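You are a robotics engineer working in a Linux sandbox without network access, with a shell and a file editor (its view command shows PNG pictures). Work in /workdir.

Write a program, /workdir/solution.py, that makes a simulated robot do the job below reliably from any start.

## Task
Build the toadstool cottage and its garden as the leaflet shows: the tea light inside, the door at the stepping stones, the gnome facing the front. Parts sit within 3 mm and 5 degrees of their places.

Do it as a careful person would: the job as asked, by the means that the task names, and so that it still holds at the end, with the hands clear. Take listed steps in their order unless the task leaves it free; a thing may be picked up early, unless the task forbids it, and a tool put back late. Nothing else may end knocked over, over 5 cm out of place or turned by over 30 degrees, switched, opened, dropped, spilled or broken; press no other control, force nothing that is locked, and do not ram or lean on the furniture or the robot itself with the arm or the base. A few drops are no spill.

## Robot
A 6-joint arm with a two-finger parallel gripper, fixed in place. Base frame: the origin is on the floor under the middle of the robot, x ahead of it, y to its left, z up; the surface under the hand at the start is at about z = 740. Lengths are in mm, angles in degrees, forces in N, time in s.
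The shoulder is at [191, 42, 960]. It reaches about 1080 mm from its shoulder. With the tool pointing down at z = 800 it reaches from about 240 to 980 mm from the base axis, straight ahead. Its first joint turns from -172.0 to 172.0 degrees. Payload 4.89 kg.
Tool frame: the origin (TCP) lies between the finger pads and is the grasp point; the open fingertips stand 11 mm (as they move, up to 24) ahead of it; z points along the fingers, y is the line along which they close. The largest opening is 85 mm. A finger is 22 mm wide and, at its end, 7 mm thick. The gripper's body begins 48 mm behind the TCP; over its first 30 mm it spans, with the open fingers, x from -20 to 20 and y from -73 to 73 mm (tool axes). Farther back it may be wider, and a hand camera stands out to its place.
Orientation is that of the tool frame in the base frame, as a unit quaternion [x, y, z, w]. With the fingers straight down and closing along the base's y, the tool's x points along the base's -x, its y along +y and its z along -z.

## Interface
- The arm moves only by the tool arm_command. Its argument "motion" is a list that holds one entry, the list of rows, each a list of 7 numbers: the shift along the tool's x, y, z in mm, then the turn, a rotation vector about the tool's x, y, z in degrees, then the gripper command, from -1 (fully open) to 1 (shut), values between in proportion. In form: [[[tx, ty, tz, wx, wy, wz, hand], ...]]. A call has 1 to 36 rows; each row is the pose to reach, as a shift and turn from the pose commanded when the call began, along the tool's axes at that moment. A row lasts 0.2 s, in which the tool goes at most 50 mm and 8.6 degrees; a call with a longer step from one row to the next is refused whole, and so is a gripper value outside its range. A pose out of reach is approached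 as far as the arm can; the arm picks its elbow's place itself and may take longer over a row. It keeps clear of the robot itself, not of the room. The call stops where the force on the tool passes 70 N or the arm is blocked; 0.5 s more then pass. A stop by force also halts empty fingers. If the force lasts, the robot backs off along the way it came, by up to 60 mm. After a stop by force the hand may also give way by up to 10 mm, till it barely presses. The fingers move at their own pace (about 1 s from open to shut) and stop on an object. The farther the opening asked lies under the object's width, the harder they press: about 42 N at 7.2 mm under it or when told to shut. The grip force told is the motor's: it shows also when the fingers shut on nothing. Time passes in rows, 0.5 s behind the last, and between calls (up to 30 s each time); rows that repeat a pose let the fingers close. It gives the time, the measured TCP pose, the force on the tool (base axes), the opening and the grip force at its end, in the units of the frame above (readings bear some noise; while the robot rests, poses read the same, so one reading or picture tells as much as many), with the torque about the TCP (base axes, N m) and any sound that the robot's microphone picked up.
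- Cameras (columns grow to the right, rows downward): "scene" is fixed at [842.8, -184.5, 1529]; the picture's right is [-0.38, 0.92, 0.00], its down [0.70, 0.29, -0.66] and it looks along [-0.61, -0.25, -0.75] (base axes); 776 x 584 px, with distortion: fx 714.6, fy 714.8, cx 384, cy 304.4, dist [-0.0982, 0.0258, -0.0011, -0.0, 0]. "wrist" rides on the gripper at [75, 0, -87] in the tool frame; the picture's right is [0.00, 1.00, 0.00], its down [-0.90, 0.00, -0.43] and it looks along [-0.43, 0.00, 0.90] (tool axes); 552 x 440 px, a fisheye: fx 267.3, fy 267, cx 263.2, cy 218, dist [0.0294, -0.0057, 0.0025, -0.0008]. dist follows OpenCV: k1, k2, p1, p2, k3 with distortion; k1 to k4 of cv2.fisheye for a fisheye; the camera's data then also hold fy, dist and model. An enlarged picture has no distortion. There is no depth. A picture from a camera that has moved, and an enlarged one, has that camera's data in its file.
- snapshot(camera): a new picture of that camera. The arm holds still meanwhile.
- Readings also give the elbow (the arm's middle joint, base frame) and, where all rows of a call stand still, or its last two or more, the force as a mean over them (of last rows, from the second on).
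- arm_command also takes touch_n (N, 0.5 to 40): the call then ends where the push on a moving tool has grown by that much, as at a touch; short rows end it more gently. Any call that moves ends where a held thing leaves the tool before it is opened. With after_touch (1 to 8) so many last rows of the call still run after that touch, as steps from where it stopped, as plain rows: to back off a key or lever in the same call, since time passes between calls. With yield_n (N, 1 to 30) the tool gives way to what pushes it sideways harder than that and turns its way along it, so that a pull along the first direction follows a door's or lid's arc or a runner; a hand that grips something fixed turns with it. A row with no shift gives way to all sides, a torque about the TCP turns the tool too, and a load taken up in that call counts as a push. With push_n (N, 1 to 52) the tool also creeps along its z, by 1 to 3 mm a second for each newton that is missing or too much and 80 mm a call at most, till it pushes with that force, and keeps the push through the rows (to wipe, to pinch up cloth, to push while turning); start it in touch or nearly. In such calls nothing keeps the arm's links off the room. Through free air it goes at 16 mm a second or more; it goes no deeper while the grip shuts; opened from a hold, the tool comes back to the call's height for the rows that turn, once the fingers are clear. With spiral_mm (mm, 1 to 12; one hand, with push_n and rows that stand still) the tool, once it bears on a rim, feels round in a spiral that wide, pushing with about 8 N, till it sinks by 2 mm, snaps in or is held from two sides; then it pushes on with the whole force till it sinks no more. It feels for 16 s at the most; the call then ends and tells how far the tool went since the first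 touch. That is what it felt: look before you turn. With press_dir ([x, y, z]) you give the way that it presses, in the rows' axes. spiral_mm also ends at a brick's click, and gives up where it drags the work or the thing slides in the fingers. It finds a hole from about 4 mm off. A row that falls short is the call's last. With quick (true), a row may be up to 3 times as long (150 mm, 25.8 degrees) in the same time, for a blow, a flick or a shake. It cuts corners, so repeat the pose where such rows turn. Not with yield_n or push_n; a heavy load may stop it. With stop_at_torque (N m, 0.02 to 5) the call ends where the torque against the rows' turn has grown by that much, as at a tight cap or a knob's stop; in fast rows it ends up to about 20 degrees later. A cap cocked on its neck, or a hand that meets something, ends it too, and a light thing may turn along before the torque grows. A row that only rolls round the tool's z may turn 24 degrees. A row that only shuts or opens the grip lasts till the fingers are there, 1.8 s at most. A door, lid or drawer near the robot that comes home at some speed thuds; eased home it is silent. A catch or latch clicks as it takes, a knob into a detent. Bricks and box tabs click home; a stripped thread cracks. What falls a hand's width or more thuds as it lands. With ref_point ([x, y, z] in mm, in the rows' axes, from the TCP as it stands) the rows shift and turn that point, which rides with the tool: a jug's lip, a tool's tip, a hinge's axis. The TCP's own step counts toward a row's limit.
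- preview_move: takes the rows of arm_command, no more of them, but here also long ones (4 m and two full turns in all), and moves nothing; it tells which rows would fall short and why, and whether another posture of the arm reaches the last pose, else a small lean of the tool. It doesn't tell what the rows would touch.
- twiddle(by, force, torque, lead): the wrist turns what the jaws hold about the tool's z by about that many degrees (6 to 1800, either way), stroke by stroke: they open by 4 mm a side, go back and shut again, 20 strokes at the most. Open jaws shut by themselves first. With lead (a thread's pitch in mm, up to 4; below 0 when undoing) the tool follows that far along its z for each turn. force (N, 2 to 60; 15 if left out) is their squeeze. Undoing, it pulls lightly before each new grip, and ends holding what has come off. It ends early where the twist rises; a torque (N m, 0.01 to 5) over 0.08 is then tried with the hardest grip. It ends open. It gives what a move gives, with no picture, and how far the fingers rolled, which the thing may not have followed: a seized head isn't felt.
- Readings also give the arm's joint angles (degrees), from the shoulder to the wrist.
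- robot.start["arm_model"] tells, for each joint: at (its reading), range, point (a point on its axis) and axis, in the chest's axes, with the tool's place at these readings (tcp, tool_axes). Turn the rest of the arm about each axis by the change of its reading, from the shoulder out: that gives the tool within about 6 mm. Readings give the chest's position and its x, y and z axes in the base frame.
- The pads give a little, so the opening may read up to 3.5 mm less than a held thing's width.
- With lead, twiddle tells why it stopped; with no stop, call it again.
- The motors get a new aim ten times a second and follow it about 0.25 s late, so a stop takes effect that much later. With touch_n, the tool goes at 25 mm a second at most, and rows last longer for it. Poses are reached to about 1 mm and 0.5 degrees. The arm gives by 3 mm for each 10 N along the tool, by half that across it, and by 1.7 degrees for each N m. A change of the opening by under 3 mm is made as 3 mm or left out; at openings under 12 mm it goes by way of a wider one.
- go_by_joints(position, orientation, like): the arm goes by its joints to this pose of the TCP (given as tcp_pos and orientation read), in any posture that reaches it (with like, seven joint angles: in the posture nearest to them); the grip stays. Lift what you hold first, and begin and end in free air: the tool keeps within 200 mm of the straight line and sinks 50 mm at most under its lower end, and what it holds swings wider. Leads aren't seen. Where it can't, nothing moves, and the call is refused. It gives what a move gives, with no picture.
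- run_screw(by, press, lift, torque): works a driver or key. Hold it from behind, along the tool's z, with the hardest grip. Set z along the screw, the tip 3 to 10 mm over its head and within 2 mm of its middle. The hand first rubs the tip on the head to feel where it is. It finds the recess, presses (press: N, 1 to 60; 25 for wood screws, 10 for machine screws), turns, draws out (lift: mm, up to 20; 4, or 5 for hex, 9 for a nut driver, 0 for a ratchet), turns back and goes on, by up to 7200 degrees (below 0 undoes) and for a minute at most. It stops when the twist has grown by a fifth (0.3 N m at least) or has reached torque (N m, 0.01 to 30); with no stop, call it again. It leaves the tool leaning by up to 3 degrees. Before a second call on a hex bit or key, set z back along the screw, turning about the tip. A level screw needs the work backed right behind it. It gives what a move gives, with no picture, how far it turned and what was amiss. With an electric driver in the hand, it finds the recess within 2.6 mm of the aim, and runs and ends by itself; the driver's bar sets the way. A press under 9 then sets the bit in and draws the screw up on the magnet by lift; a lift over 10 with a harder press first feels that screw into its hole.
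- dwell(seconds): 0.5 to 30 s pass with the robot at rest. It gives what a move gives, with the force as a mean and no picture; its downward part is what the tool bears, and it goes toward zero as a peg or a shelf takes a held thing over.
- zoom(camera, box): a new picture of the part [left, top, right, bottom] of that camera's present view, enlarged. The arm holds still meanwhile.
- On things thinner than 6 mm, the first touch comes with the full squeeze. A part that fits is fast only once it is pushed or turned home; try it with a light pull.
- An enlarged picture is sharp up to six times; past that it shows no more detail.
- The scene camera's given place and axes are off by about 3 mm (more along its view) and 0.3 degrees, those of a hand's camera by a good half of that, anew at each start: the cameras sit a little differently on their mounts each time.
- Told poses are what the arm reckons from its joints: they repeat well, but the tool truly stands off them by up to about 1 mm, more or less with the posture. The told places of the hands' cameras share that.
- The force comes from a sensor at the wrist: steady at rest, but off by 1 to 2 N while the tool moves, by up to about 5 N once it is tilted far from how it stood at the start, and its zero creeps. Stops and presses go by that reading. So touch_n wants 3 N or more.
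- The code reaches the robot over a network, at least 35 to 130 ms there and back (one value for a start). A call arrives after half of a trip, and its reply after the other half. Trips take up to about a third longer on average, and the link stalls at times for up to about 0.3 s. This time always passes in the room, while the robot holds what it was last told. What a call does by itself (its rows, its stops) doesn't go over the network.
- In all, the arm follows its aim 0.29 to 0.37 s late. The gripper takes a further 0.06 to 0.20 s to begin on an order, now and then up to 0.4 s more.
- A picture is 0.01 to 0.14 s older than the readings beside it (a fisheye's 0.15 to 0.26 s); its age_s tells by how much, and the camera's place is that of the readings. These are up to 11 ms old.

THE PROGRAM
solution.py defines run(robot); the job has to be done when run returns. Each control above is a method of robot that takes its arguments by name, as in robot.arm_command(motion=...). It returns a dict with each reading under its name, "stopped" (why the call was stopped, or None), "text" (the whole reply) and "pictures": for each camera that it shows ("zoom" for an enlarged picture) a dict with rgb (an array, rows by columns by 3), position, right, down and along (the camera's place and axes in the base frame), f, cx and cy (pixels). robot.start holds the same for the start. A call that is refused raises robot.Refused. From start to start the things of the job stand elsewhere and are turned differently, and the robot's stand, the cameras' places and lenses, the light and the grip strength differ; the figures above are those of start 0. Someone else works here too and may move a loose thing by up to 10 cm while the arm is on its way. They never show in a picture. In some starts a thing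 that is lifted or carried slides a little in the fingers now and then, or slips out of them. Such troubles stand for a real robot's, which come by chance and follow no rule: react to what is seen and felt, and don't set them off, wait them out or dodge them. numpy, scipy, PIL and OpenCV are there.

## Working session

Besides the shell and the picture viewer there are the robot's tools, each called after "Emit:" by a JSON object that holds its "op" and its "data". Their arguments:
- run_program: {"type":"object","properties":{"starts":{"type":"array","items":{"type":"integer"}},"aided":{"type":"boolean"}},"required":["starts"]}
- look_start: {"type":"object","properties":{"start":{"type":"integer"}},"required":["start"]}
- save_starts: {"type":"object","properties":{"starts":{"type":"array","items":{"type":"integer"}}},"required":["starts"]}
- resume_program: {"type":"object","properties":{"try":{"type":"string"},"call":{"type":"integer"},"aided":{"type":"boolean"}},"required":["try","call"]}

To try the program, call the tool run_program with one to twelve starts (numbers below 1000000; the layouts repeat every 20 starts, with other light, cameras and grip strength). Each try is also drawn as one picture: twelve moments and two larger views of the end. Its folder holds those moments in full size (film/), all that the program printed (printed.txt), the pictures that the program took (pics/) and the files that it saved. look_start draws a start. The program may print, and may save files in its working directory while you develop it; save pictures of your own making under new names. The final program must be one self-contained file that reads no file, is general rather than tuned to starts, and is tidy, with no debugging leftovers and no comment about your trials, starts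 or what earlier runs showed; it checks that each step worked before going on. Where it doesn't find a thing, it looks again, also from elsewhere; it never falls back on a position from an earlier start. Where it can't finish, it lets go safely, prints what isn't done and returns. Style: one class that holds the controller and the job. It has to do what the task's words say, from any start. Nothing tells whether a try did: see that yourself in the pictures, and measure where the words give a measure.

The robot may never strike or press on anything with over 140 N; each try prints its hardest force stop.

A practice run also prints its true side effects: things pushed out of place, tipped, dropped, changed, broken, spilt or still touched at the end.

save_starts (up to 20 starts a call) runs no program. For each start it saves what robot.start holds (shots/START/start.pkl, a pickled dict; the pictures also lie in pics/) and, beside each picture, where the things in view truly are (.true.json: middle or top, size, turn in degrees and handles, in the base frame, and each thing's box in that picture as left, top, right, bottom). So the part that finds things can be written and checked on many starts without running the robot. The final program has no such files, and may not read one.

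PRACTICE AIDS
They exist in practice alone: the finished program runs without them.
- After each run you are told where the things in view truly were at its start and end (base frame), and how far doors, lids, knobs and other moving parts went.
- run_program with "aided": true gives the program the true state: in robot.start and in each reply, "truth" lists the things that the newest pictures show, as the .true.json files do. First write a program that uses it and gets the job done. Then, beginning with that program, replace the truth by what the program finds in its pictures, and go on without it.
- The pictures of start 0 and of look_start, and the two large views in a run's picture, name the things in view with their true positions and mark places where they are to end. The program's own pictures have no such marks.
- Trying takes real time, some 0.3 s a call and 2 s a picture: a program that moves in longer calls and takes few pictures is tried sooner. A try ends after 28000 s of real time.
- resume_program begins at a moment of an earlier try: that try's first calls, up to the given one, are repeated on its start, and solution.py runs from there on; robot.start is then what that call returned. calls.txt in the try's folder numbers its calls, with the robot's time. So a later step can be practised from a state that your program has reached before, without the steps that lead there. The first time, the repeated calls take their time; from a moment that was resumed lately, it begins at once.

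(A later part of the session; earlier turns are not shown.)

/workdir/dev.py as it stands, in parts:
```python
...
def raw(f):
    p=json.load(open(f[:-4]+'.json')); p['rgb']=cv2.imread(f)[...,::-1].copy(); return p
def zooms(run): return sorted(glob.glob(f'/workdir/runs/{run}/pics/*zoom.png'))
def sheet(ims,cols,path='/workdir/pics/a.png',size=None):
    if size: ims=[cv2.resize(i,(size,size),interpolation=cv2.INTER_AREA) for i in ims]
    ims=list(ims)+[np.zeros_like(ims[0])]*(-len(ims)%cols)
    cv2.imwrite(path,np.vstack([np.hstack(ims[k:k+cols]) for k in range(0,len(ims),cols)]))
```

```bash
cd /workdir && ls && cat src/a_geometry.py src/b_kit.py src/c_vision.py
```

```text
dev.py
geo.py
lib0.py
pics
runs
shots
side.py
solution.py
src
start0
t1.py
t2.py
"""Builds the toadstool cottage night light and its garden, in the order of its leaflet.

Every piece of the kit is described as a few convex solids.  The same description serves to find the
piece in the hand camera's pictures (by its edges and colours) and to choose grips that keep the hand
clear of everything else.  Poses are 4 x 4 matrices; lengths are in mm and angles in degrees.
"""
import itertools
from types import SimpleNamespace as Record

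import cv2
import numpy as np
from scipy import ndimage
from scipy.spatial import ConvexHull, cKDTree
from scipy.spatial.transform import Rotation


# ---------------------------------------------------------------------------------------------- poses

def pose(x=0.0, y=0.0, z=0.0, yaw=0.0, pitch=0.0, roll=0.0):
    T = np.eye(4)
    T[:3, :3] = Rotation.from_euler("ZYX", [yaw, pitch, roll], degrees=True).as_matrix()
    T[:3, 3] = x, y, z
    return T


def nudge(v):
    """The pose given by a shift and a rotation vector."""
    T = np.eye(4)
    T[:3, :3] = Rotation.from_rotvec(v[3:6], degrees=True).as_matrix()
    T[:3, 3] = v[:3]
    return T


def inverse(T):
    return np.linalg.inv(T)


def apply(T, points):
    return np.asarray(points, float) @ T[:3, :3].T + T[:3, 3]


def shifted(T, by):
    moved = T.copy()
    moved[:3, 3] += by
    return moved


def raised(T, height):
    return shifted(T, (0, 0, height))


def unit(v):
    return v / (np.linalg.norm(v, axis=-1, keepdims=True) + 1e-12)


def wrap(angle):
    return (angle + 180) % 360 - 180


def heading(T):
    return np.degrees(np.arctan2(-T[0, 1], T[1, 1]))


def lean(T):
    return np.degrees(np.arccos(np.clip(T[2, 2], -1, 1)))


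def distance(A, B):
    return np.linalg.norm(A[:3, 3] - B[:3, 3])


def angle_between(A, B):
    return np.degrees(Rotation.from_matrix(A[:3, :3].T @ B[:3, :3]).magnitude())


# --------------------------------------------------------------------------------------------- solids

def solid(corners, colour, step=1.0):
    """A convex solid: its planes, points along its edges and points on its skin."""
    corners = np.asarray(corners, float)
    hull = ConvexHull(corners)
    normals = hull.equations[:, :3]
    edges = []
    for i, k in itertools.product(range(len(normals)), range(3)):
        j = hull.neighbors[i, k]
        bend = normals[i] @ normals[j]
        if j > i and bend < 1 - 1e-6:
            a, b = corners[np.delete(hull.simplices[i], k)]
            count = int(round(np.linalg.norm(b - a) / step))
            for t in (np.arange(count) + 0.5) / max(count, 1):
                edges.append(np.r_[a + t * (b - a), unit(b - a), normals[i], normals[j], bend < 0.7])
    triangles = corners[hull.simplices]
    areas = np.linalg.norm(np.cross(*(triangles[:, 1:] - triangles[:, :1]).swapaxes(0, 1)), axis=1) / 2
    count = max(8, int(areas.sum() / (2 * step) ** 2))
    face = np.searchsorted(np.cumsum(areas), (np.arange(count) + 0.5) / count * areas.sum())
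    spread = np.arange(count)[:, None] * [0.7548776662, 0.5698402910] % 1
    spread = np.where(spread.sum(1, keepdims=True) > 1, 1 - spread, spread)
    skin = np.einsum("nk,nkd->nd", np.c_[spread, 1 - spread.sum(1)], triangles[face])
    middle = (corners.min(0) + corners.max(0)) / 2
    return Record(planes=np.unique(hull.equations.round(6), axis=0), edges=np.reshape(edges, (-1, 13)),
                  skin=np.c_[skin, normals[face]], colour=colour, middle=middle,
                  radius=np.linalg.norm(corners - middle, axis=1).max())


def box(xs, ys, zs):
    return np.array(list(itertools.product(xs, ys, zs)), float)


def lathe(profile, x=0.0, y=0.0, sides=24):
    """Corners of a body of revolution, from (radius, height) pairs."""
    a = np.arange(sides) * 2 * np.pi / sides
    grow = 1 + (np.pi / sides) ** 2 / 3
    return np.vstack([np.c_[x + grow * r * np.cos(a), y + grow * r * np.sin(a), np.full(sides, z)]
                      for r, z in profile])


def ball(x, y, z, radius):
    a = np.radians(np.arange(-80, 81, 20))
    return lathe(zip(radius * np.cos(a), z + radius * np.sin(a)), x, y, 16)


def slab(outline, z0, z1):
    return np.array([(x, y, z) for x, y in outline for z in (z0, z1)])


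def round_peg(radius, length, x=0.0):
    return lathe([(radius - 1, 0), (radius, 1), (radius, length)], x, sides=16)


def square_peg(half, length):
    foot = (1.1 - half, half - 1.1)
    return np.vstack([box(foot, foot, [0]), box((-half, half), (-half, half), (1.1, length))])


def round_hole(x, y, radius, z=0.0, colour="dark"):
    return solid(lathe([(radius, z), (radius, z + 0.15)], x, y, 16 if radius < 8 else 40), colour, 0.7)


def square_hole(x, y, half):
    return solid(box((x - half, x + half), (y - half, y + half), (0, 0.15)), "dark", 0.7)


def body(solids):
    """Several solids as one rigid body."""
    edges = np.vstack([s.edges for s in solids])
    skin = np.vstack([s.skin for s in solids])
    cloud = np.vstack([edges[:, :3], skin[:, :3]])
    cloud = cloud[np.unique((cloud / 2).round(), axis=0, return_index=True)[1]]
    middle = (cloud.min(0) + cloud.max(0)) / 2
    return Record(solids=solids, edges=edges, skin=skin, cloud=cloud, middle=middle,
                  colours=np.concatenate([[s.colour] * len(s.skin) for s in solids]),
                  radius=np.linalg.norm(cloud - middle, axis=1).max())


def hidden(points, eye, bodies, slack):
    """Which of the points the placed bodies hide from the eye."""
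    blocked = np.zeros(len(points), bool)
    points = points + slack * unit(eye - points)
    for shape, T in bodies:
        back = inverse(T)
        starts = apply(back, points)
        rays = apply(back, eye) - starts
        ahead, lengths = unit(rays), np.linalg.norm(rays, axis=1)

        def passing(item):
            to = item.middle - starts
            along = np.clip(np.sum(to * ahead, 1), 0, lengths)
            return ~blocked & (np.linalg.norm(to - along[:, None] * ahead, axis=1) < item.radius)

        if not passing(shape).any():
            continue
        for s in shape.solids:
            near = np.flatnonzero(passing(s))
            outside = starts[near] @ s.planes[:, :3].T + s.planes[:, 3] + 0.03
            rate = rays[near] @ s.planes[:, :3].T
            t = -outside / np.where(np.abs(rate) < 1e-9, 1e-9, rate)
            enters = np.where(rate < -1e-9, t, 0).max(1, initial=0)
            blocked[near] = enters < np.where(rate < -1e-9, 1, t).min(1, initial=1)
    return blocked


def visible_edges(shape, T, eye, others=()):
    """Points of the body's creases and outline seen from the eye, with their directions (body frame)."""
    E = shape.edges
    to_eye = apply(inverse(T), eye) - E[:, :3]
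    first, second = np.sum(E[:, 6:9] * to_eye, 1) > 0, np.sum(E[:, 9:12] * to_eye, 1) > 0
    E = E[(first != second) | (first & (E[:, 12] > 0))]
    return E[~hidden(apply(T, E[:, :3]), eye, [(shape, T), *others], 0.4), :6]


def visible_skin(shape, T, eye, others=(), most=400):
    """Points of the body's skin that face the eye and are seen from it, with their colours."""
    S = shape.skin
    facing = np.sum(S[:, 3:] * unit(apply(inverse(T), eye) - S[:, :3]), 1)
    keep = np.flatnonzero(facing > 0.35)
    keep = keep[::1 + len(keep) // most]
    keep = keep[~hidden(apply(T, S[keep, :3]), eye, [(shape, T), *others], 0.02)]
    return S[keep, :3], shape.colours[keep]


# ------------------------------------------------------------------------------------------- the kit

FAINT_EDGE = 0.008

# --------------------------------------------------------------------------------------------- vision

def camera_pose(picture):
    T = np.eye(4)
    T[:3, :3] = np.array([picture["right"], picture["down"], picture["along"]]).T
    T[:3, :3] = Rotation.from_matrix(T[:3, :3]).as_matrix()
    T[:3, 3] = picture["position"]
    return T


def through_lens(lens, local):
    """Pixels of points given in the camera's frame."""
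    xy = local[..., :2] / np.maximum(local[..., 2:], 1e-3)
    r = np.linalg.norm(xy, axis=-1, keepdims=True) + 1e-9
    if lens.get("model") == "fisheye":
        theta = np.arctan(r)
        xy = xy / r * theta * np.polyval([*lens["dist"][3::-1], 1], theta ** 2)
    elif lens.get("model") == "radial":
        k1, k2, _, _, k3 = lens["dist"]
        xy = xy * np.polyval([k3, k2, k1, 1], np.minimum(r, 1) ** 2)
    return xy * [lens["f"], lens.get("fy", lens["f"])] + [lens["cx"], lens["cy"]]


def make_view(picture, camera):
    """A picture made ready for measuring: brightness and two colour differences, evenly scaled."""
    rgb = picture["rgb"].astype(np.float32)
    red, green, blue = cv2.split(cv2.GaussianBlur(rgb, (0, 0), 1.0))
    bright = (red + green + blue) / 3
    level = cv2.GaussianBlur(bright, (0, 0), 12) + 0.5 * bright.mean() + 5
    channels = cv2.merge([0.7 * bright, red - green, (red + green) / 2 - blue])
    return Record(lens={k: v for k, v in picture.items() if k != "rgb"}, camera=camera, rgb=rgb,
                  channels=channels, level=level, field=None, others=[], hand=None)


def project(view, points):
    return through_lens(view.lens, apply(inverse(view.camera), points))


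def in_picture(view, pixels, margin=3):
    height, width = view.level.shape
    return np.all((pixels > margin) & (pixels < [width - 1 - margin, height - 1 - margin]), axis=-1)


def sample(image, pixels):
    """The image's values at the pixels (rows x columns x 2)."""
    pixels = np.clip(pixels, -9, 9999).astype(np.float32)
    return cv2.remap(image, pixels[..., 0], pixels[..., 1], cv2.INTER_LINEAR, borderMode=cv2.BORDER_REPLICATE)


def edge_field(channels, level, blur):
    """Edge strength (0 to 1) times the cosine and the sine of twice the edge normal's angle."""
    gx = cv2.Sobel(channels, cv2.CV_32F, 1, 0, scale=1 / 8) / level[..., None]
    gy = cv2.Sobel(channels, cv2.CV_32F, 0, 1, scale=1 / 8) / level[..., None]
    xx, yy, xy = (cv2.GaussianBlur((a * b).sum(-1), (0, 0), blur) for a, b in ((gx, gx), (gy, gy), (gx, gy)))
    return cv2.merge([xx - yy, 2 * xy]) / (xx + yy + FAINT_EDGE ** 2)[..., None]


def doubled(normals):
    return np.stack([normals[..., 0] ** 2 - normals[..., 1] ** 2, 2 * normals[..., 0] * normals[..., 1]], -1)


def trace(view, shape, T, most=500):
    """The body's edges in a view: points (body frame), pixels, normals and pixels per mm."""
    E = visible_edges(shape, T, view.camera[:3, 3], view.others)
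    pixels = project(view, apply(T, E[:, :3]))
    along = project(view, apply(T, E[:, :3] + 0.1 * E[:, 3:])) - pixels
    scale = view.lens["f"] / np.maximum(apply(inverse(view.camera) @ T, E[:, :3])[:, 2], 1)
    keep = np.flatnonzero(in_picture(view, pixels) & (np.linalg.norm(along, axis=1) > 0.03 * scale))
    keep = keep[::1 + len(keep) // most]
    return Record(points=E[keep, :3], pixels=pixels[keep], scale=scale[keep],
                  normals=unit(along[keep]) @ [[0, 1], [-1, 0]])


def edge_offsets(view, edges, reach):
    """For each traced point: how far (mm) along its normal the picture has an edge, and how clear it is."""
    scale = np.median(edges.scale)
    pace = max(1.0, scale / 5)
    half = int(np.ceil(max(2.5, reach * scale / pace))) + 1
    steps = np.arange(-half, half + 1) * pace
    lines = edges.pixels[:, None] + steps[:, None] * edges.normals[:, None]
    side = (edges.normals @ [[0, 1], [-1, 0]])[:, None] * max(1.0, 0.3 * scale)
    profile = sum(sample(view.channels, lines + k * side) for k in range(-2, 3)) / 5
    slope = np.linalg.norm(profile[:, 2:] - profile[:, :-2], axis=-1) / 2
    slope /= sample(view.level, edges.pixels[:, None])
    middle = slope[:, 1:-1]
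    peaks = (middle >= slope[:, :-2]) & (middle > slope[:, 2:])
    clear = middle ** 2 / (middle ** 2 + FAINT_EDGE ** 2)
    best = np.argmax(peaks * clear * np.sqrt(middle) * np.exp(-1.5 * (steps[2:-2] / steps[-2]) ** 2), axis=1)
    rows = np.arange(len(best))
    a, b, c = (slope[rows, best + k] for k in range(3))
    between = np.clip((a - c) / (2 * (a - 2 * b + c) - 1e-9), -0.5, 0.5)
    return (steps[2:-2][best] + pace * between) / edges.scale, (peaks * clear)[rows, best]


def fit_edges(views, shape, place, spread, reaches):
    """Least squares on edge offsets.  place(v) gives the body's pose in each view's camera frame."""
    spread = np.asarray(spread, float)
    free = np.flatnonzero(spread > 0)
    v = np.zeros(len(spread))
    for reach in reaches:
        local = place(v)
        probes = [place(v + 0.01 * np.eye(len(v))[k]) for k in free]
        rows, offsets, weights = [], [], []
        for i, view in enumerate(views):
            edges = trace(view, shape, view.camera @ local[i])
            if len(edges.points) < 8:
                continue
            offset, clear = edge_offsets(view, edges, reach)
            moves = [through_lens(view.lens, apply(p[i], edges.points)) - edges.pixels for p in probes]
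            rows.append(np.einsum("knd,nd->nk", moves, edges.normals) / (0.01 * edges.scale[:, None]))
            offsets.append(offset)
            weights.append(clear / (0.3 ** 2 + (1.0 / edges.scale) ** 2) * min(1.0, 100 / len(offset)))
        if not rows:
            break
        J, offset, weight = np.vstack(rows), np.concatenate(offsets), np.concatenate(weights)
        step = np.zeros(len(free))
        for width in reach * np.array([1.0, 0.6, 0.4, 0.3]):
            w = weight / (1 + ((offset - J @ step) / max(width, 0.2)) ** 2) ** 2
            normal = J.T @ (J * w[:, None]) + np.diag(spread[free] ** -2)
            step = np.linalg.solve(normal, J.T @ (w * offset) - v[free] / spread[free] ** 2)
        v[free] += step
    return v


def refine(views, shape, T, spread, axes=None, reaches=(2.0, 1.2, 0.7, 0.5)):
    """The pose near T that suits the views best.  spread: how far it may be off along and about the axes."""
    axes = pose(*apply(T, shape.middle)) if axes is None else axes
    cameras = [inverse(view.camera) for view in views]
    tail = inverse(axes) @ T

    def place(v):
        moved = axes @ nudge(v) @ tail
        return [c @ moved for c in cameras]

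    return axes @ nudge(fit_edges(views, shape, place, spread, reaches)) @ tail
```

```bash
cd /workdir && cat dev.py t2.py geo.py lib0.py && ls runs && ls runs/009_start0 runs/009_start0/pics
```

```text
import numpy as np, cv2, json, glob, os
np.set_printoptions(precision=2,suppress=True,linewidth=170)
def source(*names):
    return ''.join(open(f).read() for f in sorted(glob.glob('/workdir/src/*.py')) if os.path.basename(f)[0] in names)
def raw(f):
    p=json.load(open(f[:-4]+'.json')); p['rgb']=cv2.imread(f)[...,::-1].copy(); return p
def zooms(run): return sorted(glob.glob(f'/workdir/runs/{run}/pics/*zoom.png'))
def sheet(ims,cols,path='/workdir/pics/a.png',size=None):
    if size: ims=[cv2.resize(i,(size,size),interpolation=cv2.INTER_AREA) for i in ims]
    ims=list(ims)+[np.zeros_like(ims[0])]*(-len(ims)%cols)
    cv2.imwrite(path,np.vstack([np.hstack(ims[k:k+cols]) for k in range(0,len(ims),cols)]))
from dev import *
exec(source('a','b','c'))
def overlay(view,items,zoom=1,gamma=.75):
    im=(255*(view.rgb/255)**gamma).astype(np.uint8)[...,::-1].copy()
    im=cv2.resize(im,None,fx=zoom,fy=zoom,interpolation=cv2.INTER_CUBIC)
    for sh,T in items:
        for p in trace(view,sh,T,3000).pixels: cv2.circle(im,(int(round(((p[0]+.5)*zoom-.5)*8)),int(round(((p[1]+.5)*zoom-.5)*8))),5,(255,0,255),-1,cv2.LINE_AA,3)
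    return im
def plate_shape(x0=-166,x1=62,y0=-66,y1=84,r=11):
    a=np.radians(np.arange(0,91,15))
    out=[(cx+sx*r*np.cos(t),cy+sy*r*np.sin(t)) for cx,sx in((x0+r,-1),(x1-r,1)) for cy,sy in((y0+r,-1),(y1-r,1)) for t in a]
    return solid(slab(out,-19,0),'lawn',2.5)
holes=[square_hole(x,y,5) for x in(-38,38) for y in(-38,38)]+[square_hole(-76,50,4),round_hole(0,0,19.4),round_hole(-124,-24,6.35)]+[round_hole(x,y,3.4) for x,y in((-153,20),(-153,56),(-134,72),(-98,72))]
def calib(F,T0,dz=0):
    sh=body(holes); V=[make_view(p,camera_pose(p)) for p in map(raw,F)]
    told=[v.camera for v in V]
    def place(v):
        T=T0@nudge(v[:6]); C=nudge(v[6:]); return [inverse(c@C)@T for c in told]
    v=fit_edges(V,sh,place,[10,10,0,0,0,2,3,3,4,.3,.3,.3],(6,5,4,3,2,1,.7,.5))
    T=T0@nudge(v[:6]); C=nudge(v[6:])
    for w in V: w.camera=w.camera@C
    return V,T,C,v
if __name__=='__main__':
    from geo import truth
    for s in (0,2,3,5,8,10,11,12,14,15,17,19):
        t=[t for t in truth(s) if t['name']=='fir trunk'][0]['centre']
        V,T,C,v=calib(zooms(f'009_start{s}')[8:13],pose(t[0]-216.3,t[1]-217,765.6,.2))
        res=[]
        for w in V:
            T2=refine([w],body(holes),T,[2,2,0,0,0,0]); res+=list((T2-T)[:2,3])
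        print(s,v[[0,1,5]],v[6:],np.array(res))
import numpy as np, cv2, json, pickle
def load(path):
    p=json.load(open(path+'.json')); p['rgb']=cv2.imread(path+'.png')[...,::-1].copy(); return p
def proj(p,P):
    P=np.asarray(P,float); sh=P.shape[:-1]; P=P.reshape(-1,3)
    R=np.array([p['right'],p['down'],p['along']]); c=(P-np.array(p['position']))@R.T
    z=np.maximum(c[:,2],1e-6); x=c[:,0]/z; y=c[:,1]/z
    m=p.get('model')
    if m=='fisheye':
        k=p['dist']; r=np.hypot(c[:,0],c[:,1])+1e-9; t=np.arctan2(r,c[:,2]); td=t*(1+k[0]*t**2+k[1]*t**4+k[2]*t**6+k[3]*t**8)
        x=c[:,0]/r*td; y=c[:,1]/r*td
    elif m=='radial':
        k1,k2,p1,p2,k3=p['dist']; r2=x*x+y*y; g=1+k1*r2+k2*r2**2+k3*r2**3
        x,y=x*g+2*p1*x*y+p2*(r2+2*x*x), y*g+p1*(r2+2*y*y)+2*p2*x*y
    return np.stack([p['cx']+p['f']*x,p['cy']+p.get('fy',p['f'])*y],-1).reshape(sh+(2,))
def ortho(p,x0,x1,y0,y1,z,s):
    X,Y=np.meshgrid(np.arange(x0,x1,1/s),np.arange(y1,y0,-1/s))
    uv=proj(p,np.stack([X,Y,np.full_like(X,z)],-1)).astype(np.float32)
    return cv2.remap(p['rgb'],uv[...,0],uv[...,1],cv2.INTER_CUBIC)
def start(s): return pickle.load(open(f'/workdir/shots/{s}/start.pkl','rb'))
def truth(s):
    T={}
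    for c in ('scene','wrist'):
        for t in json.load(open(f'/workdir/shots/{s}/pics/000_{c}.true.json'))['things']:
            T[(t['name'],tuple(t['centre']))]=t
    return list(T.values())
import numpy as np, cv2, time
from scipy.spatial.transform import Rotation as Rot
DOWN=np.array([[-1,0,0],[0,1,0],[0,0,-1.]])
def rz(a): return Rot.from_euler('z',a,degrees=True).as_matrix()
def down(yaw,pitch=0): return rz(yaw)@DOWN@Rot.from_euler('y',pitch,degrees=True).as_matrix()
def proj(p,P):
    P=np.asarray(P,float); sh=P.shape[:-1]; P=P.reshape(-1,3)
    R=np.array([p['right'],p['down'],p['along']]); c=(P-np.array(p['position']))@R.T
    z=np.maximum(c[:,2],1e-6); x=c[:,0]/z; y=c[:,1]/z
    m=p.get('model')
    if m=='fisheye':
        k=p['dist']; r=np.hypot(c[:,0],c[:,1])+1e-9; t=np.arctan2(r,c[:,2]); td=t*(1+k[0]*t**2+k[1]*t**4+k[2]*t**6+k[3]*t**8)
        x=c[:,0]/r*td; y=c[:,1]/r*td
    elif m=='radial':
        k1,k2,p1,p2,k3=p['dist']; r2=x*x+y*y; g=1+k1*r2+k2*r2**2+k3*r2**3
        x,y=x*g+2*p1*x*y+p2*(r2+2*x*x), y*g+p1*(r2+2*y*y)+2*p2*x*y
    return np.stack([p['cx']+p['f']*x,p['cy']+p.get('fy',p['f'])*y],-1).reshape(sh+(2,))
def log(*a): print(*a,file=open('log.txt','a'))
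class A:
    def __init__(s,robot):
        s.r=robot; s.last=robot.start; s.p=np.array(s.last['tcp_pos']); s.R=Rot.from_quat(s.last['orientation']).as_matrix(); s.g=-1
        w=robot.start['pictures']['wrist']; s.w=w
        s.cp=s.R.T@(w['position']-s.p); s.cR=np.array([w['right'],w['down'],w['along']])@s.R
    def go(s,p,R=None,g=None,v=45,hold=1,**kw):
        p=np.array(p,float); R=s.R if R is None else R; g=s.g if g is None else g
        d=s.R.T@(p-s.p); w=Rot.from_matrix(s.R.T@R).as_rotvec(degrees=True)
        n=int(max(1,np.ceil(np.linalg.norm(d)/v),np.ceil(np.linalg.norm(w)/8)))
        rows=[list(d*k/n)+list(w*k/n)+[g] for k in range(1,n+1)]; rows+=[rows[-1]]*hold
        r=s.r.arm_command(motion=[rows],**kw); s.last=r; s.p,s.R,s.g=p,R,g
        Rm=Rot.from_quat(r['orientation']).as_matrix()
        log('go',p.round(1),'err',(np.array(r['tcp_pos'])-p).round(2),Rot.from_matrix(Rm@R.T).as_rotvec(degrees=True).round(2),r['stopped'],r['time_s'],r['joint angles'],r['ft_force'],r['width'],list(r.get('pictures',{})))
        if np.linalg.norm(np.array(r['tcp_pos'])-p)>3 or Rot.from_matrix(Rm@R.T).magnitude()>.025: s.p,s.R=np.array(r['tcp_pos']),Rm
        return r
    def zoom(s,P,rad):
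        R=Rot.from_quat(s.last['orientation']).as_matrix(); ax=s.cR@R.T
        c=dict(s.w,position=np.array(s.last['tcp_pos'])+R@s.cp,right=ax[0],down=ax[1],along=ax[2])
        u=proj(c,P); h=rad*c['f']/np.linalg.norm(c['position']-P)
        box=[int(u[0]-h*1.25),int(u[1]-h),int(u[0]+h*1.25),int(u[1]+h)]; box=[int(v) for v in np.clip(box,0,[552,440,552,440])]
        r=s.r.zoom(camera='wrist',box=box); p=r['pictures']['zoom']
        log('zoom',box,p['f'],p['cx'],p['cy'])
        return p
002_start1
003_start0
004_start0
005_start0
006_start0
007_start1
008_start1
009_start0
009_start10
009_start11
009_start12
009_start14
009_start15
009_start17
009_start19
009_start2
009_start3
009_start5
009_start8
010_start18
runs/009_start0:
calls.txt
film
film.png
log.txt
pics
printed.txt
solution.py

runs/009_start0/pics:
000_scene.json
000_scene.png
000_wrist.json
000_wrist.png
004_zoom.json
004_zoom.png
006_zoom.json
006_zoom.png
008_zoom.json
008_zoom.png
011_zoom.json
011_zoom.png
013_zoom.json
013_zoom.png
015_zoom.json
015_zoom.png
018_zoom.json
018_zoom.png
020_zoom.json
020_zoom.png
023_zoom.json
023_zoom.png
025_zoom.json
025_zoom.png
028_zoom.json
028_zoom.png
030_zoom.json
030_zoom.png
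033_zoom.json
033_zoom.png
```

View /workdir/start0/pics/000_scene.png

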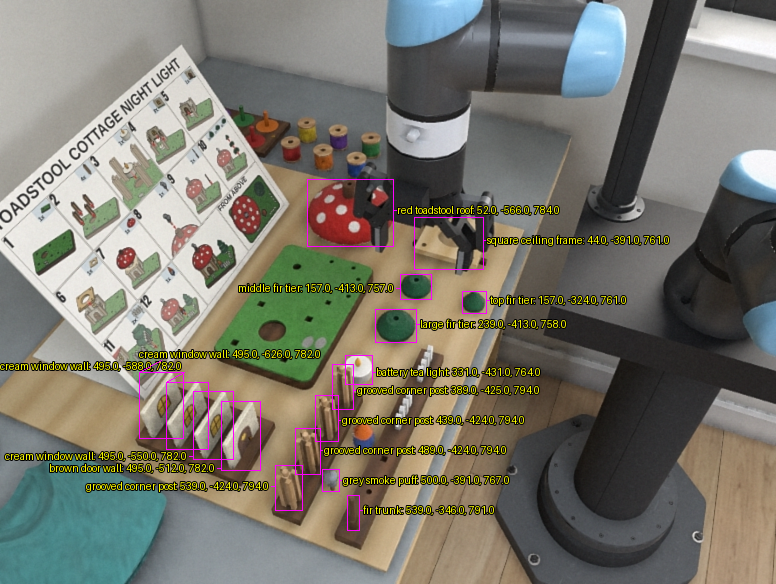

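```bash
cd /workdir && cat runs/009_start0/solution.py && python -c "
from dev import *
F=zooms('009_start0')
sheet([cv2.imread(f) for f in F[:8]],4,size=450)
for f in F: 
    p=raw(f); print(f[-12:],np.round(p['position'],1),round(p['f']),round(p['cx']),round(p['cy']))
" && cat runs/010_start18/solution.py && ls runs/008_start1 runs/007_start1 && cat side.py
```

```text
import numpy as np, cv2, time
from scipy.spatial.transform import Rotation as Rot
DOWN=np.array([[-1,0,0],[0,1,0],[0,0,-1.]])
def rz(a): return Rot.from_euler('z',a,degrees=True).as_matrix()
def down(yaw,pitch=0): return rz(yaw)@DOWN@Rot.from_euler('y',pitch,degrees=True).as_matrix()
def proj(p,P):
    P=np.asarray(P,float); sh=P.shape[:-1]; P=P.reshape(-1,3)
    R=np.array([p['right'],p['down'],p['along']]); c=(P-np.array(p['position']))@R.T
    z=np.maximum(c[:,2],1e-6); x=c[:,0]/z; y=c[:,1]/z
    m=p.get('model')
    if m=='fisheye':
        k=p['dist']; r=np.hypot(c[:,0],c[:,1])+1e-9; t=np.arctan2(r,c[:,2]); td=t*(1+k[0]*t**2+k[1]*t**4+k[2]*t**6+k[3]*t**8)
        x=c[:,0]/r*td; y=c[:,1]/r*td
    elif m=='radial':
        k1,k2,p1,p2,k3=p['dist']; r2=x*x+y*y; g=1+k1*r2+k2*r2**2+k3*r2**3
        x,y=x*g+2*p1*x*y+p2*(r2+2*x*x), y*g+p1*(r2+2*y*y)+2*p2*x*y
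    return np.stack([p['cx']+p['f']*x,p['cy']+p.get('fy',p['f'])*y],-1).reshape(sh+(2,))
def log(*a): print(*a,file=open('log.txt','a'))
class A:
    def __init__(s,robot):
        s.r=robot; s.last=robot.start; s.p=np.array(s.last['tcp_pos']); s.R=Rot.from_quat(s.last['orientation']).as_matrix(); s.g=-1
        w=robot.start['pictures']['wrist']; s.w=w
        s.cp=s.R.T@(w['position']-s.p); s.cR=np.array([w['right'],w['down'],w['along']])@s.R
    def go(s,p,R=None,g=None,v=45,hold=1,**kw):
        p=np.array(p,float); R=s.R if R is None else R; g=s.g if g is None else g
        d=s.R.T@(p-s.p); w=Rot.from_matrix(s.R.T@R).as_rotvec(degrees=True)
        n=int(max(1,np.ceil(np.linalg.norm(d)/v),np.ceil(np.linalg.norm(w)/8)))
        rows=[list(d*k/n)+list(w*k/n)+[g] for k in range(1,n+1)]; rows+=[rows[-1]]*hold
        r=s.r.arm_command(motion=[rows],**kw); s.last=r; s.p,s.R,s.g=p,R,g
        Rm=Rot.from_quat(r['orientation']).as_matrix()
        log('go',p.round(1),'err',(np.array(r['tcp_pos'])-p).round(2),Rot.from_matrix(Rm@R.T).as_rotvec(degrees=True).round(2),r['stopped'],r['time_s'],r['joint angles'],r['ft_force'],r['width'],list(r.get('pictures',{})))
        if np.linalg.norm(np.array(r['tcp_pos'])-p)>3 or Rot.from_matrix(Rm@R.T).magnitude()>.025: s.p,s.R=np.array(r['tcp_pos']),Rm
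        return r
    def zoom(s,P,rad):
        R=Rot.from_quat(s.last['orientation']).as_matrix(); ax=s.cR@R.T
        c=dict(s.w,position=np.array(s.last['tcp_pos'])+R@s.cp,right=ax[0],down=ax[1],along=ax[2])
        u=proj(c,P); h=rad*c['f']/np.linalg.norm(c['position']-P)
        box=[int(u[0]-h*1.25),int(u[1]-h),int(u[0]+h*1.25),int(u[1]+h)]; box=[int(v) for v in np.clip(box,0,[552,440,552,440])]
        r=s.r.zoom(camera='wrist',box=box); p=r['pictures']['zoom']
        log('zoom',box,p['f'],p['cx'],p['cy'])
        return p
def run(robot):
    a=A(robot); sc=robot.start['pictures']['scene']
    X,Y=np.meshgrid(np.arange(-400,1000,2.),np.arange(-1000,400,2.))
    uv=proj(sc,np.stack([X,Y,X*0+765],-1)).astype(np.float32)
    o=np.log(cv2.GaussianBlur(cv2.remap(sc['rgb'],uv[...,0],uv[...,1],cv2.INTER_LINEAR),(0,0),1)+12.)
    m=((o[...,1]-o[...,0]>.2)&(o[...,1]-o[...,2]>.35)).astype(np.uint8)
    m=cv2.morphologyEx(m,cv2.MORPH_OPEN,np.ones((7,7)))
    n,lab,st,ce=cv2.connectedComponentsWithStats(m); k=1+np.argmax(st[1:,4])
    c=np.array([X[lab==k].mean(),Y[lab==k].mean(),765]); log('plate',c,st[k,4]*4)
    a.go([a.p[0],min(a.p[1],-430),1000])
    for dx,dy in ((260,170),(260,10),(90,10),(90,170),(-80,170),(-80,10),(-220,10),(-220,150)):
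        P=c+[dx,dy,-10]; R=down(-90)
        a.go([P[0],min(P[1]-20,-470) if P[0]<160 else P[1]-20,950],R,hold=2); a.zoom(P,105)
    for yaw,dx in ((-180,-50),(-180,55),(-90,55),(0,55),(0,-50)):
        P=c+[dx,0,0]; R=down(yaw); a.go(P+[0,0,105]-R[:,0]*35,R,hold=2); a.zoom(P,65)
    a.go(c+[0,0,60],g=1,hold=1); a.go(c+[0,0,34],hold=1)
    r=a.go(c+[0,0,15],v=1,touch_n=3,hold=0); log('TOUCH',r['tcp_pos'],r['ft_force']); a.p=np.array(r['tcp_pos']); a.go(c+[0,0,60])
004_zoom.png [ 534.7 -327.2 1036.6] 488 280 435
006_zoom.png [ 534.5 -487.1 1036.5] 489 280 434
008_zoom.png [ 364.8 -487.  1036.8] 489 280 434
011_zoom.png [ 364.4 -327.  1036.5] 489 280 434
013_zoom.png [ 194.4 -326.9 1036.6] 489 280 434
015_zoom.png [ 194.4 -487.1 1036.6] 488 280 436
018_zoom.png [  54.8 -486.9 1036.6] 486 282 433
020_zoom.png [  54.6 -393.3 1036.3] 432 280 522
023_zoom.png [ 264.7 -552.   956.3] 556 283 441
025_zoom.png [ 369.5 -552.2  956.5] 556 283 441
028_zoom.png [ 330.1 -511.8  956.3] 555 281 442
030_zoom.png [ 290.  -551.5  956.7] 555 283 443
033_zoom.png [ 185.  -551.6  956.9] 558 282 444
import numpy as np, cv2, time
from scipy.spatial.transform import Rotation as Rot
DOWN=np.array([[-1,0,0],[0,1,0],[0,0,-1.]])
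def rz(a): return Rot.from_euler('z',a,degrees=True).as_matrix()
def down(yaw,pitch=0): return rz(yaw)@DOWN@Rot.from_euler('y',pitch,degrees=True).as_matrix()
def proj(p,P):
    P=np.asarray(P,float); sh=P.shape[:-1]; P=P.reshape(-1,3)
    R=np.array([p['right'],p['down'],p['along']]); c=(P-np.array(p['position']))@R.T
    z=np.maximum(c[:,2],1e-6); x=c[:,0]/z; y=c[:,1]/z
    m=p.get('model')
    if m=='fisheye':
        k=p['dist']; r=np.hypot(c[:,0],c[:,1])+1e-9; t=np.arctan2(r,c[:,2]); td=t*(1+k[0]*t**2+k[1]*t**4+k[2]*t**6+k[3]*t**8)
        x=c[:,0]/r*td; y=c[:,1]/r*td
    elif m=='radial':
        k1,k2,p1,p2,k3=p['dist']; r2=x*x+y*y; g=1+k1*r2+k2*r2**2+k3*r2**3
        x,y=x*g+2*p1*x*y+p2*(r2+2*x*x), y*g+p1*(r2+2*y*y)+2*p2*x*y
    return np.stack([p['cx']+p['f']*x,p['cy']+p.get('fy',p['f'])*y],-1).reshape(sh+(2,))
def log(*a): print(*a,file=open('log.txt','a'))
class A:
    def __init__(s,robot):
        s.r=robot; s.last=robot.start; s.p=np.array(s.last['tcp_pos']); s.R=Rot.from_quat(s.last['orientation']).as_matrix(); s.g=-1
        w=robot.start['pictures']['wrist']; s.w=w
        s.cp=s.R.T@(w['position']-s.p); s.cR=np.array([w['right'],w['down'],w['along']])@s.R
    def go(s,p,R=None,g=None,v=45,hold=1,**kw):
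        p=np.array(p,float); R=s.R if R is None else R; g=s.g if g is None else g
        d=s.R.T@(p-s.p); w=Rot.from_matrix(s.R.T@R).as_rotvec(degrees=True)
        n=int(max(1,np.ceil(np.linalg.norm(d)/v),np.ceil(np.linalg.norm(w)/8)))
        rows=[list(d*k/n)+list(w*k/n)+[g] for k in range(1,n+1)]; rows+=[rows[-1]]*hold
        r=s.r.arm_command(motion=[rows],**kw); s.last=r; s.p,s.R,s.g=p,R,g
        Rm=Rot.from_quat(r['orientation']).as_matrix()
        log('go',p.round(1),'err',(np.array(r['tcp_pos'])-p).round(2),Rot.from_matrix(Rm@R.T).as_rotvec(degrees=True).round(2),r['stopped'],r['time_s'],r['joint angles'],r['ft_force'],r['width'],list(r.get('pictures',{})))
        if np.linalg.norm(np.array(r['tcp_pos'])-p)>3 or Rot.from_matrix(Rm@R.T).magnitude()>.025: s.p,s.R=np.array(r['tcp_pos']),Rm
        return r
    def zoom(s,P,rad):
        R=Rot.from_quat(s.last['orientation']).as_matrix(); ax=s.cR@R.T
        c=dict(s.w,position=np.array(s.last['tcp_pos'])+R@s.cp,right=ax[0],down=ax[1],along=ax[2])
        u=proj(c,P); h=rad*c['f']/np.linalg.norm(c['position']-P)
        box=[int(u[0]-h*1.25),int(u[1]-h),int(u[0]+h*1.25),int(u[1]+h)]; box=[int(v) for v in np.clip(box,0,[552,440,552,440])]
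        r=s.r.zoom(camera='wrist',box=box); p=r['pictures']['zoom']
        log('zoom',box,p['f'],p['cx'],p['cy'])
        return p
def run(robot):
    a=A(robot)
    a.go([a.p[0],min(a.p[1],-430),1000]); c=np.array([320,-603,765.])
    a.go([320,-500,950],down(-90))
    for yaw,dx in ((-180,-50),(-180,55),(-90,55),(0,55),(0,-50)):
        P=c+[dx,0,0]; R=down(yaw); a.go(P+[0,0,105]-R[:,0]*35,R,hold=2); a.zoom(P,65)
    a.go([400,-450,950])
    for P,rad,Y in (([571,-355,768.],26,(90,45,0,-45,-90,-135,-180,-215)),([470,-362,778.],38,(-215,-180,-135,-90,-45,0,45,90))):
        for yaw in Y:
            R=down(yaw); a.go(np.array(P)+[0,0,92]+R[:,0]*85,R,hold=2); a.zoom(np.array(P),rad)
    R=down(0); a.go([171,-616,900],R,hold=2); a.zoom(np.array([102,-616,790.]),70)
runs/007_start1:
calls.txt
door_a.npz
door_b.npz
door_w.npz
fence_a.npz
fence_b.npz
fence_w.npz
film
film.png
frame_a.npz
frame_b.npz
frame_w.npz
gnome_a.npz
gnome_b.npz
gnome_c.npz
gnome_w.npz
large_a.npz
large_b.npz
large_c.npz
large_w.npz
log.txt
mid_a.npz
mid_b.npz
mid_w.npz
pics
post_a.npz
post_b.npz
post_c.npz
post_w.npz
printed.txt
puff_a.npz
puff_b.npz
puff_w.npz
roof_a.npz
roof_b.npz
roof_c.npz
roof_w.npz
solution.py
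tea_a.npz
tea_b.npz
tea_c.npz
tea_w.npz
top_a.npz
top_b.npz
top_c.npz
top_w.npz
trunk_a.npz
trunk_b.npz
trunk_w.npz

runs/008_start1:
calls.txt
door_a.npz
door_b.npz
door_w.npz
fence_a.npz
fence_b.npz
fence_w.npz
film
film.png
frame_a.npz
frame_b.npz
frame_w.npz
gnome_a.npz
gnome_b.npz
gnome_c.npz
gnome_w.npz
large_a.npz
large_b.npz
large_c.npz
large_w.npz
log.txt
mid_a.npz
mid_b.npz
mid_w.npz
pics
printed.txt
puff_a.npz
puff_b.npz
puff_w.npz
roof_a.npz
roof_b.npz
roof_c.npz
roof_w.npz
solution.py
tea_a.npz
tea_b.npz
tea_c.npz
tea_w.npz
top_a.npz
top_b.npz
top_c.npz
top_w.npz
trunk_a.npz
trunk_b.npz
trunk_w.npz
import cv2,numpy as np,glob,sys
from geo import *
from scipy.spatial.transform import Rotation as Rot
def side(f,cz,rad,N=500,st=5):
    p=dict(np.load(f)); R=Rot.from_quat(p['q']).as_matrix(); c=p['tcp']; z=R[:,2]
    v=c+z*cz-p['position']; h=np.cross(z,v); h/=np.linalg.norm(h)
    if h@p['right']<0: h=-h
    if f.endswith('c.npz'): return cv2.resize((255*(p['rgb'][:,96:680]/255.)**.7).astype(np.uint8)[...,::-1],(N,N))
    s=N/2/rad; g=(np.arange(N)-N/2)/s
    X,Y=np.meshgrid(g,g+cz)
    uv=proj(p,c+X[...,None]*h+Y[...,None]*z).astype(np.float32)
    im=cv2.remap(p['rgb'],uv[...,0],uv[...,1],cv2.INTER_CUBIC); im=(255*(im/255.)**.7).astype(np.uint8)[...,::-1].copy()
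    for v in range(-200,200,10):
        x=int(v*s+N/2); y=int((v-cz)*s+N/2)
        if 0<=x<N: im[::4,x]=(0,255,255); cv2.putText(im,str(v),(x+2,12),0,.35,(0,0,255))
        if 0<=y<N: im[y,::4]=(0,255,255); cv2.putText(im,str(v),(2,y-2),0,.35,(0,0,255))
    return im
if __name__=='__main__':
    D='runs/007_start1/'
    for k,L in enumerate(([('post_a',40,50),('post_b',70,20),('post_c',0,0),('tea_a',15,25),('door_a',45,40),('door_b',45,40),('roof_a',45,75),('roof_c',0,0),('frame_a',20,65)],
      [('puff_a',28,25),('puff_b',28,25),('trunk_a',45,50),('large_a',15,30),('mid_a',15,28),('top_a',12,22),('fence_b',35,28),('gnome_a',20,32),('gnome_b',20,32),('top_c',0,0),('gnome_c',0,0),('fence_a',35,25)])):
        I=[side(D+n+'.npz',cz,r) for n,cz,r in L]
        cv2.imwrite(f'pics/s{k}.png',np.vstack([np.hstack(I[i:i+3]) for i in range(0,len(I),3)]))
```

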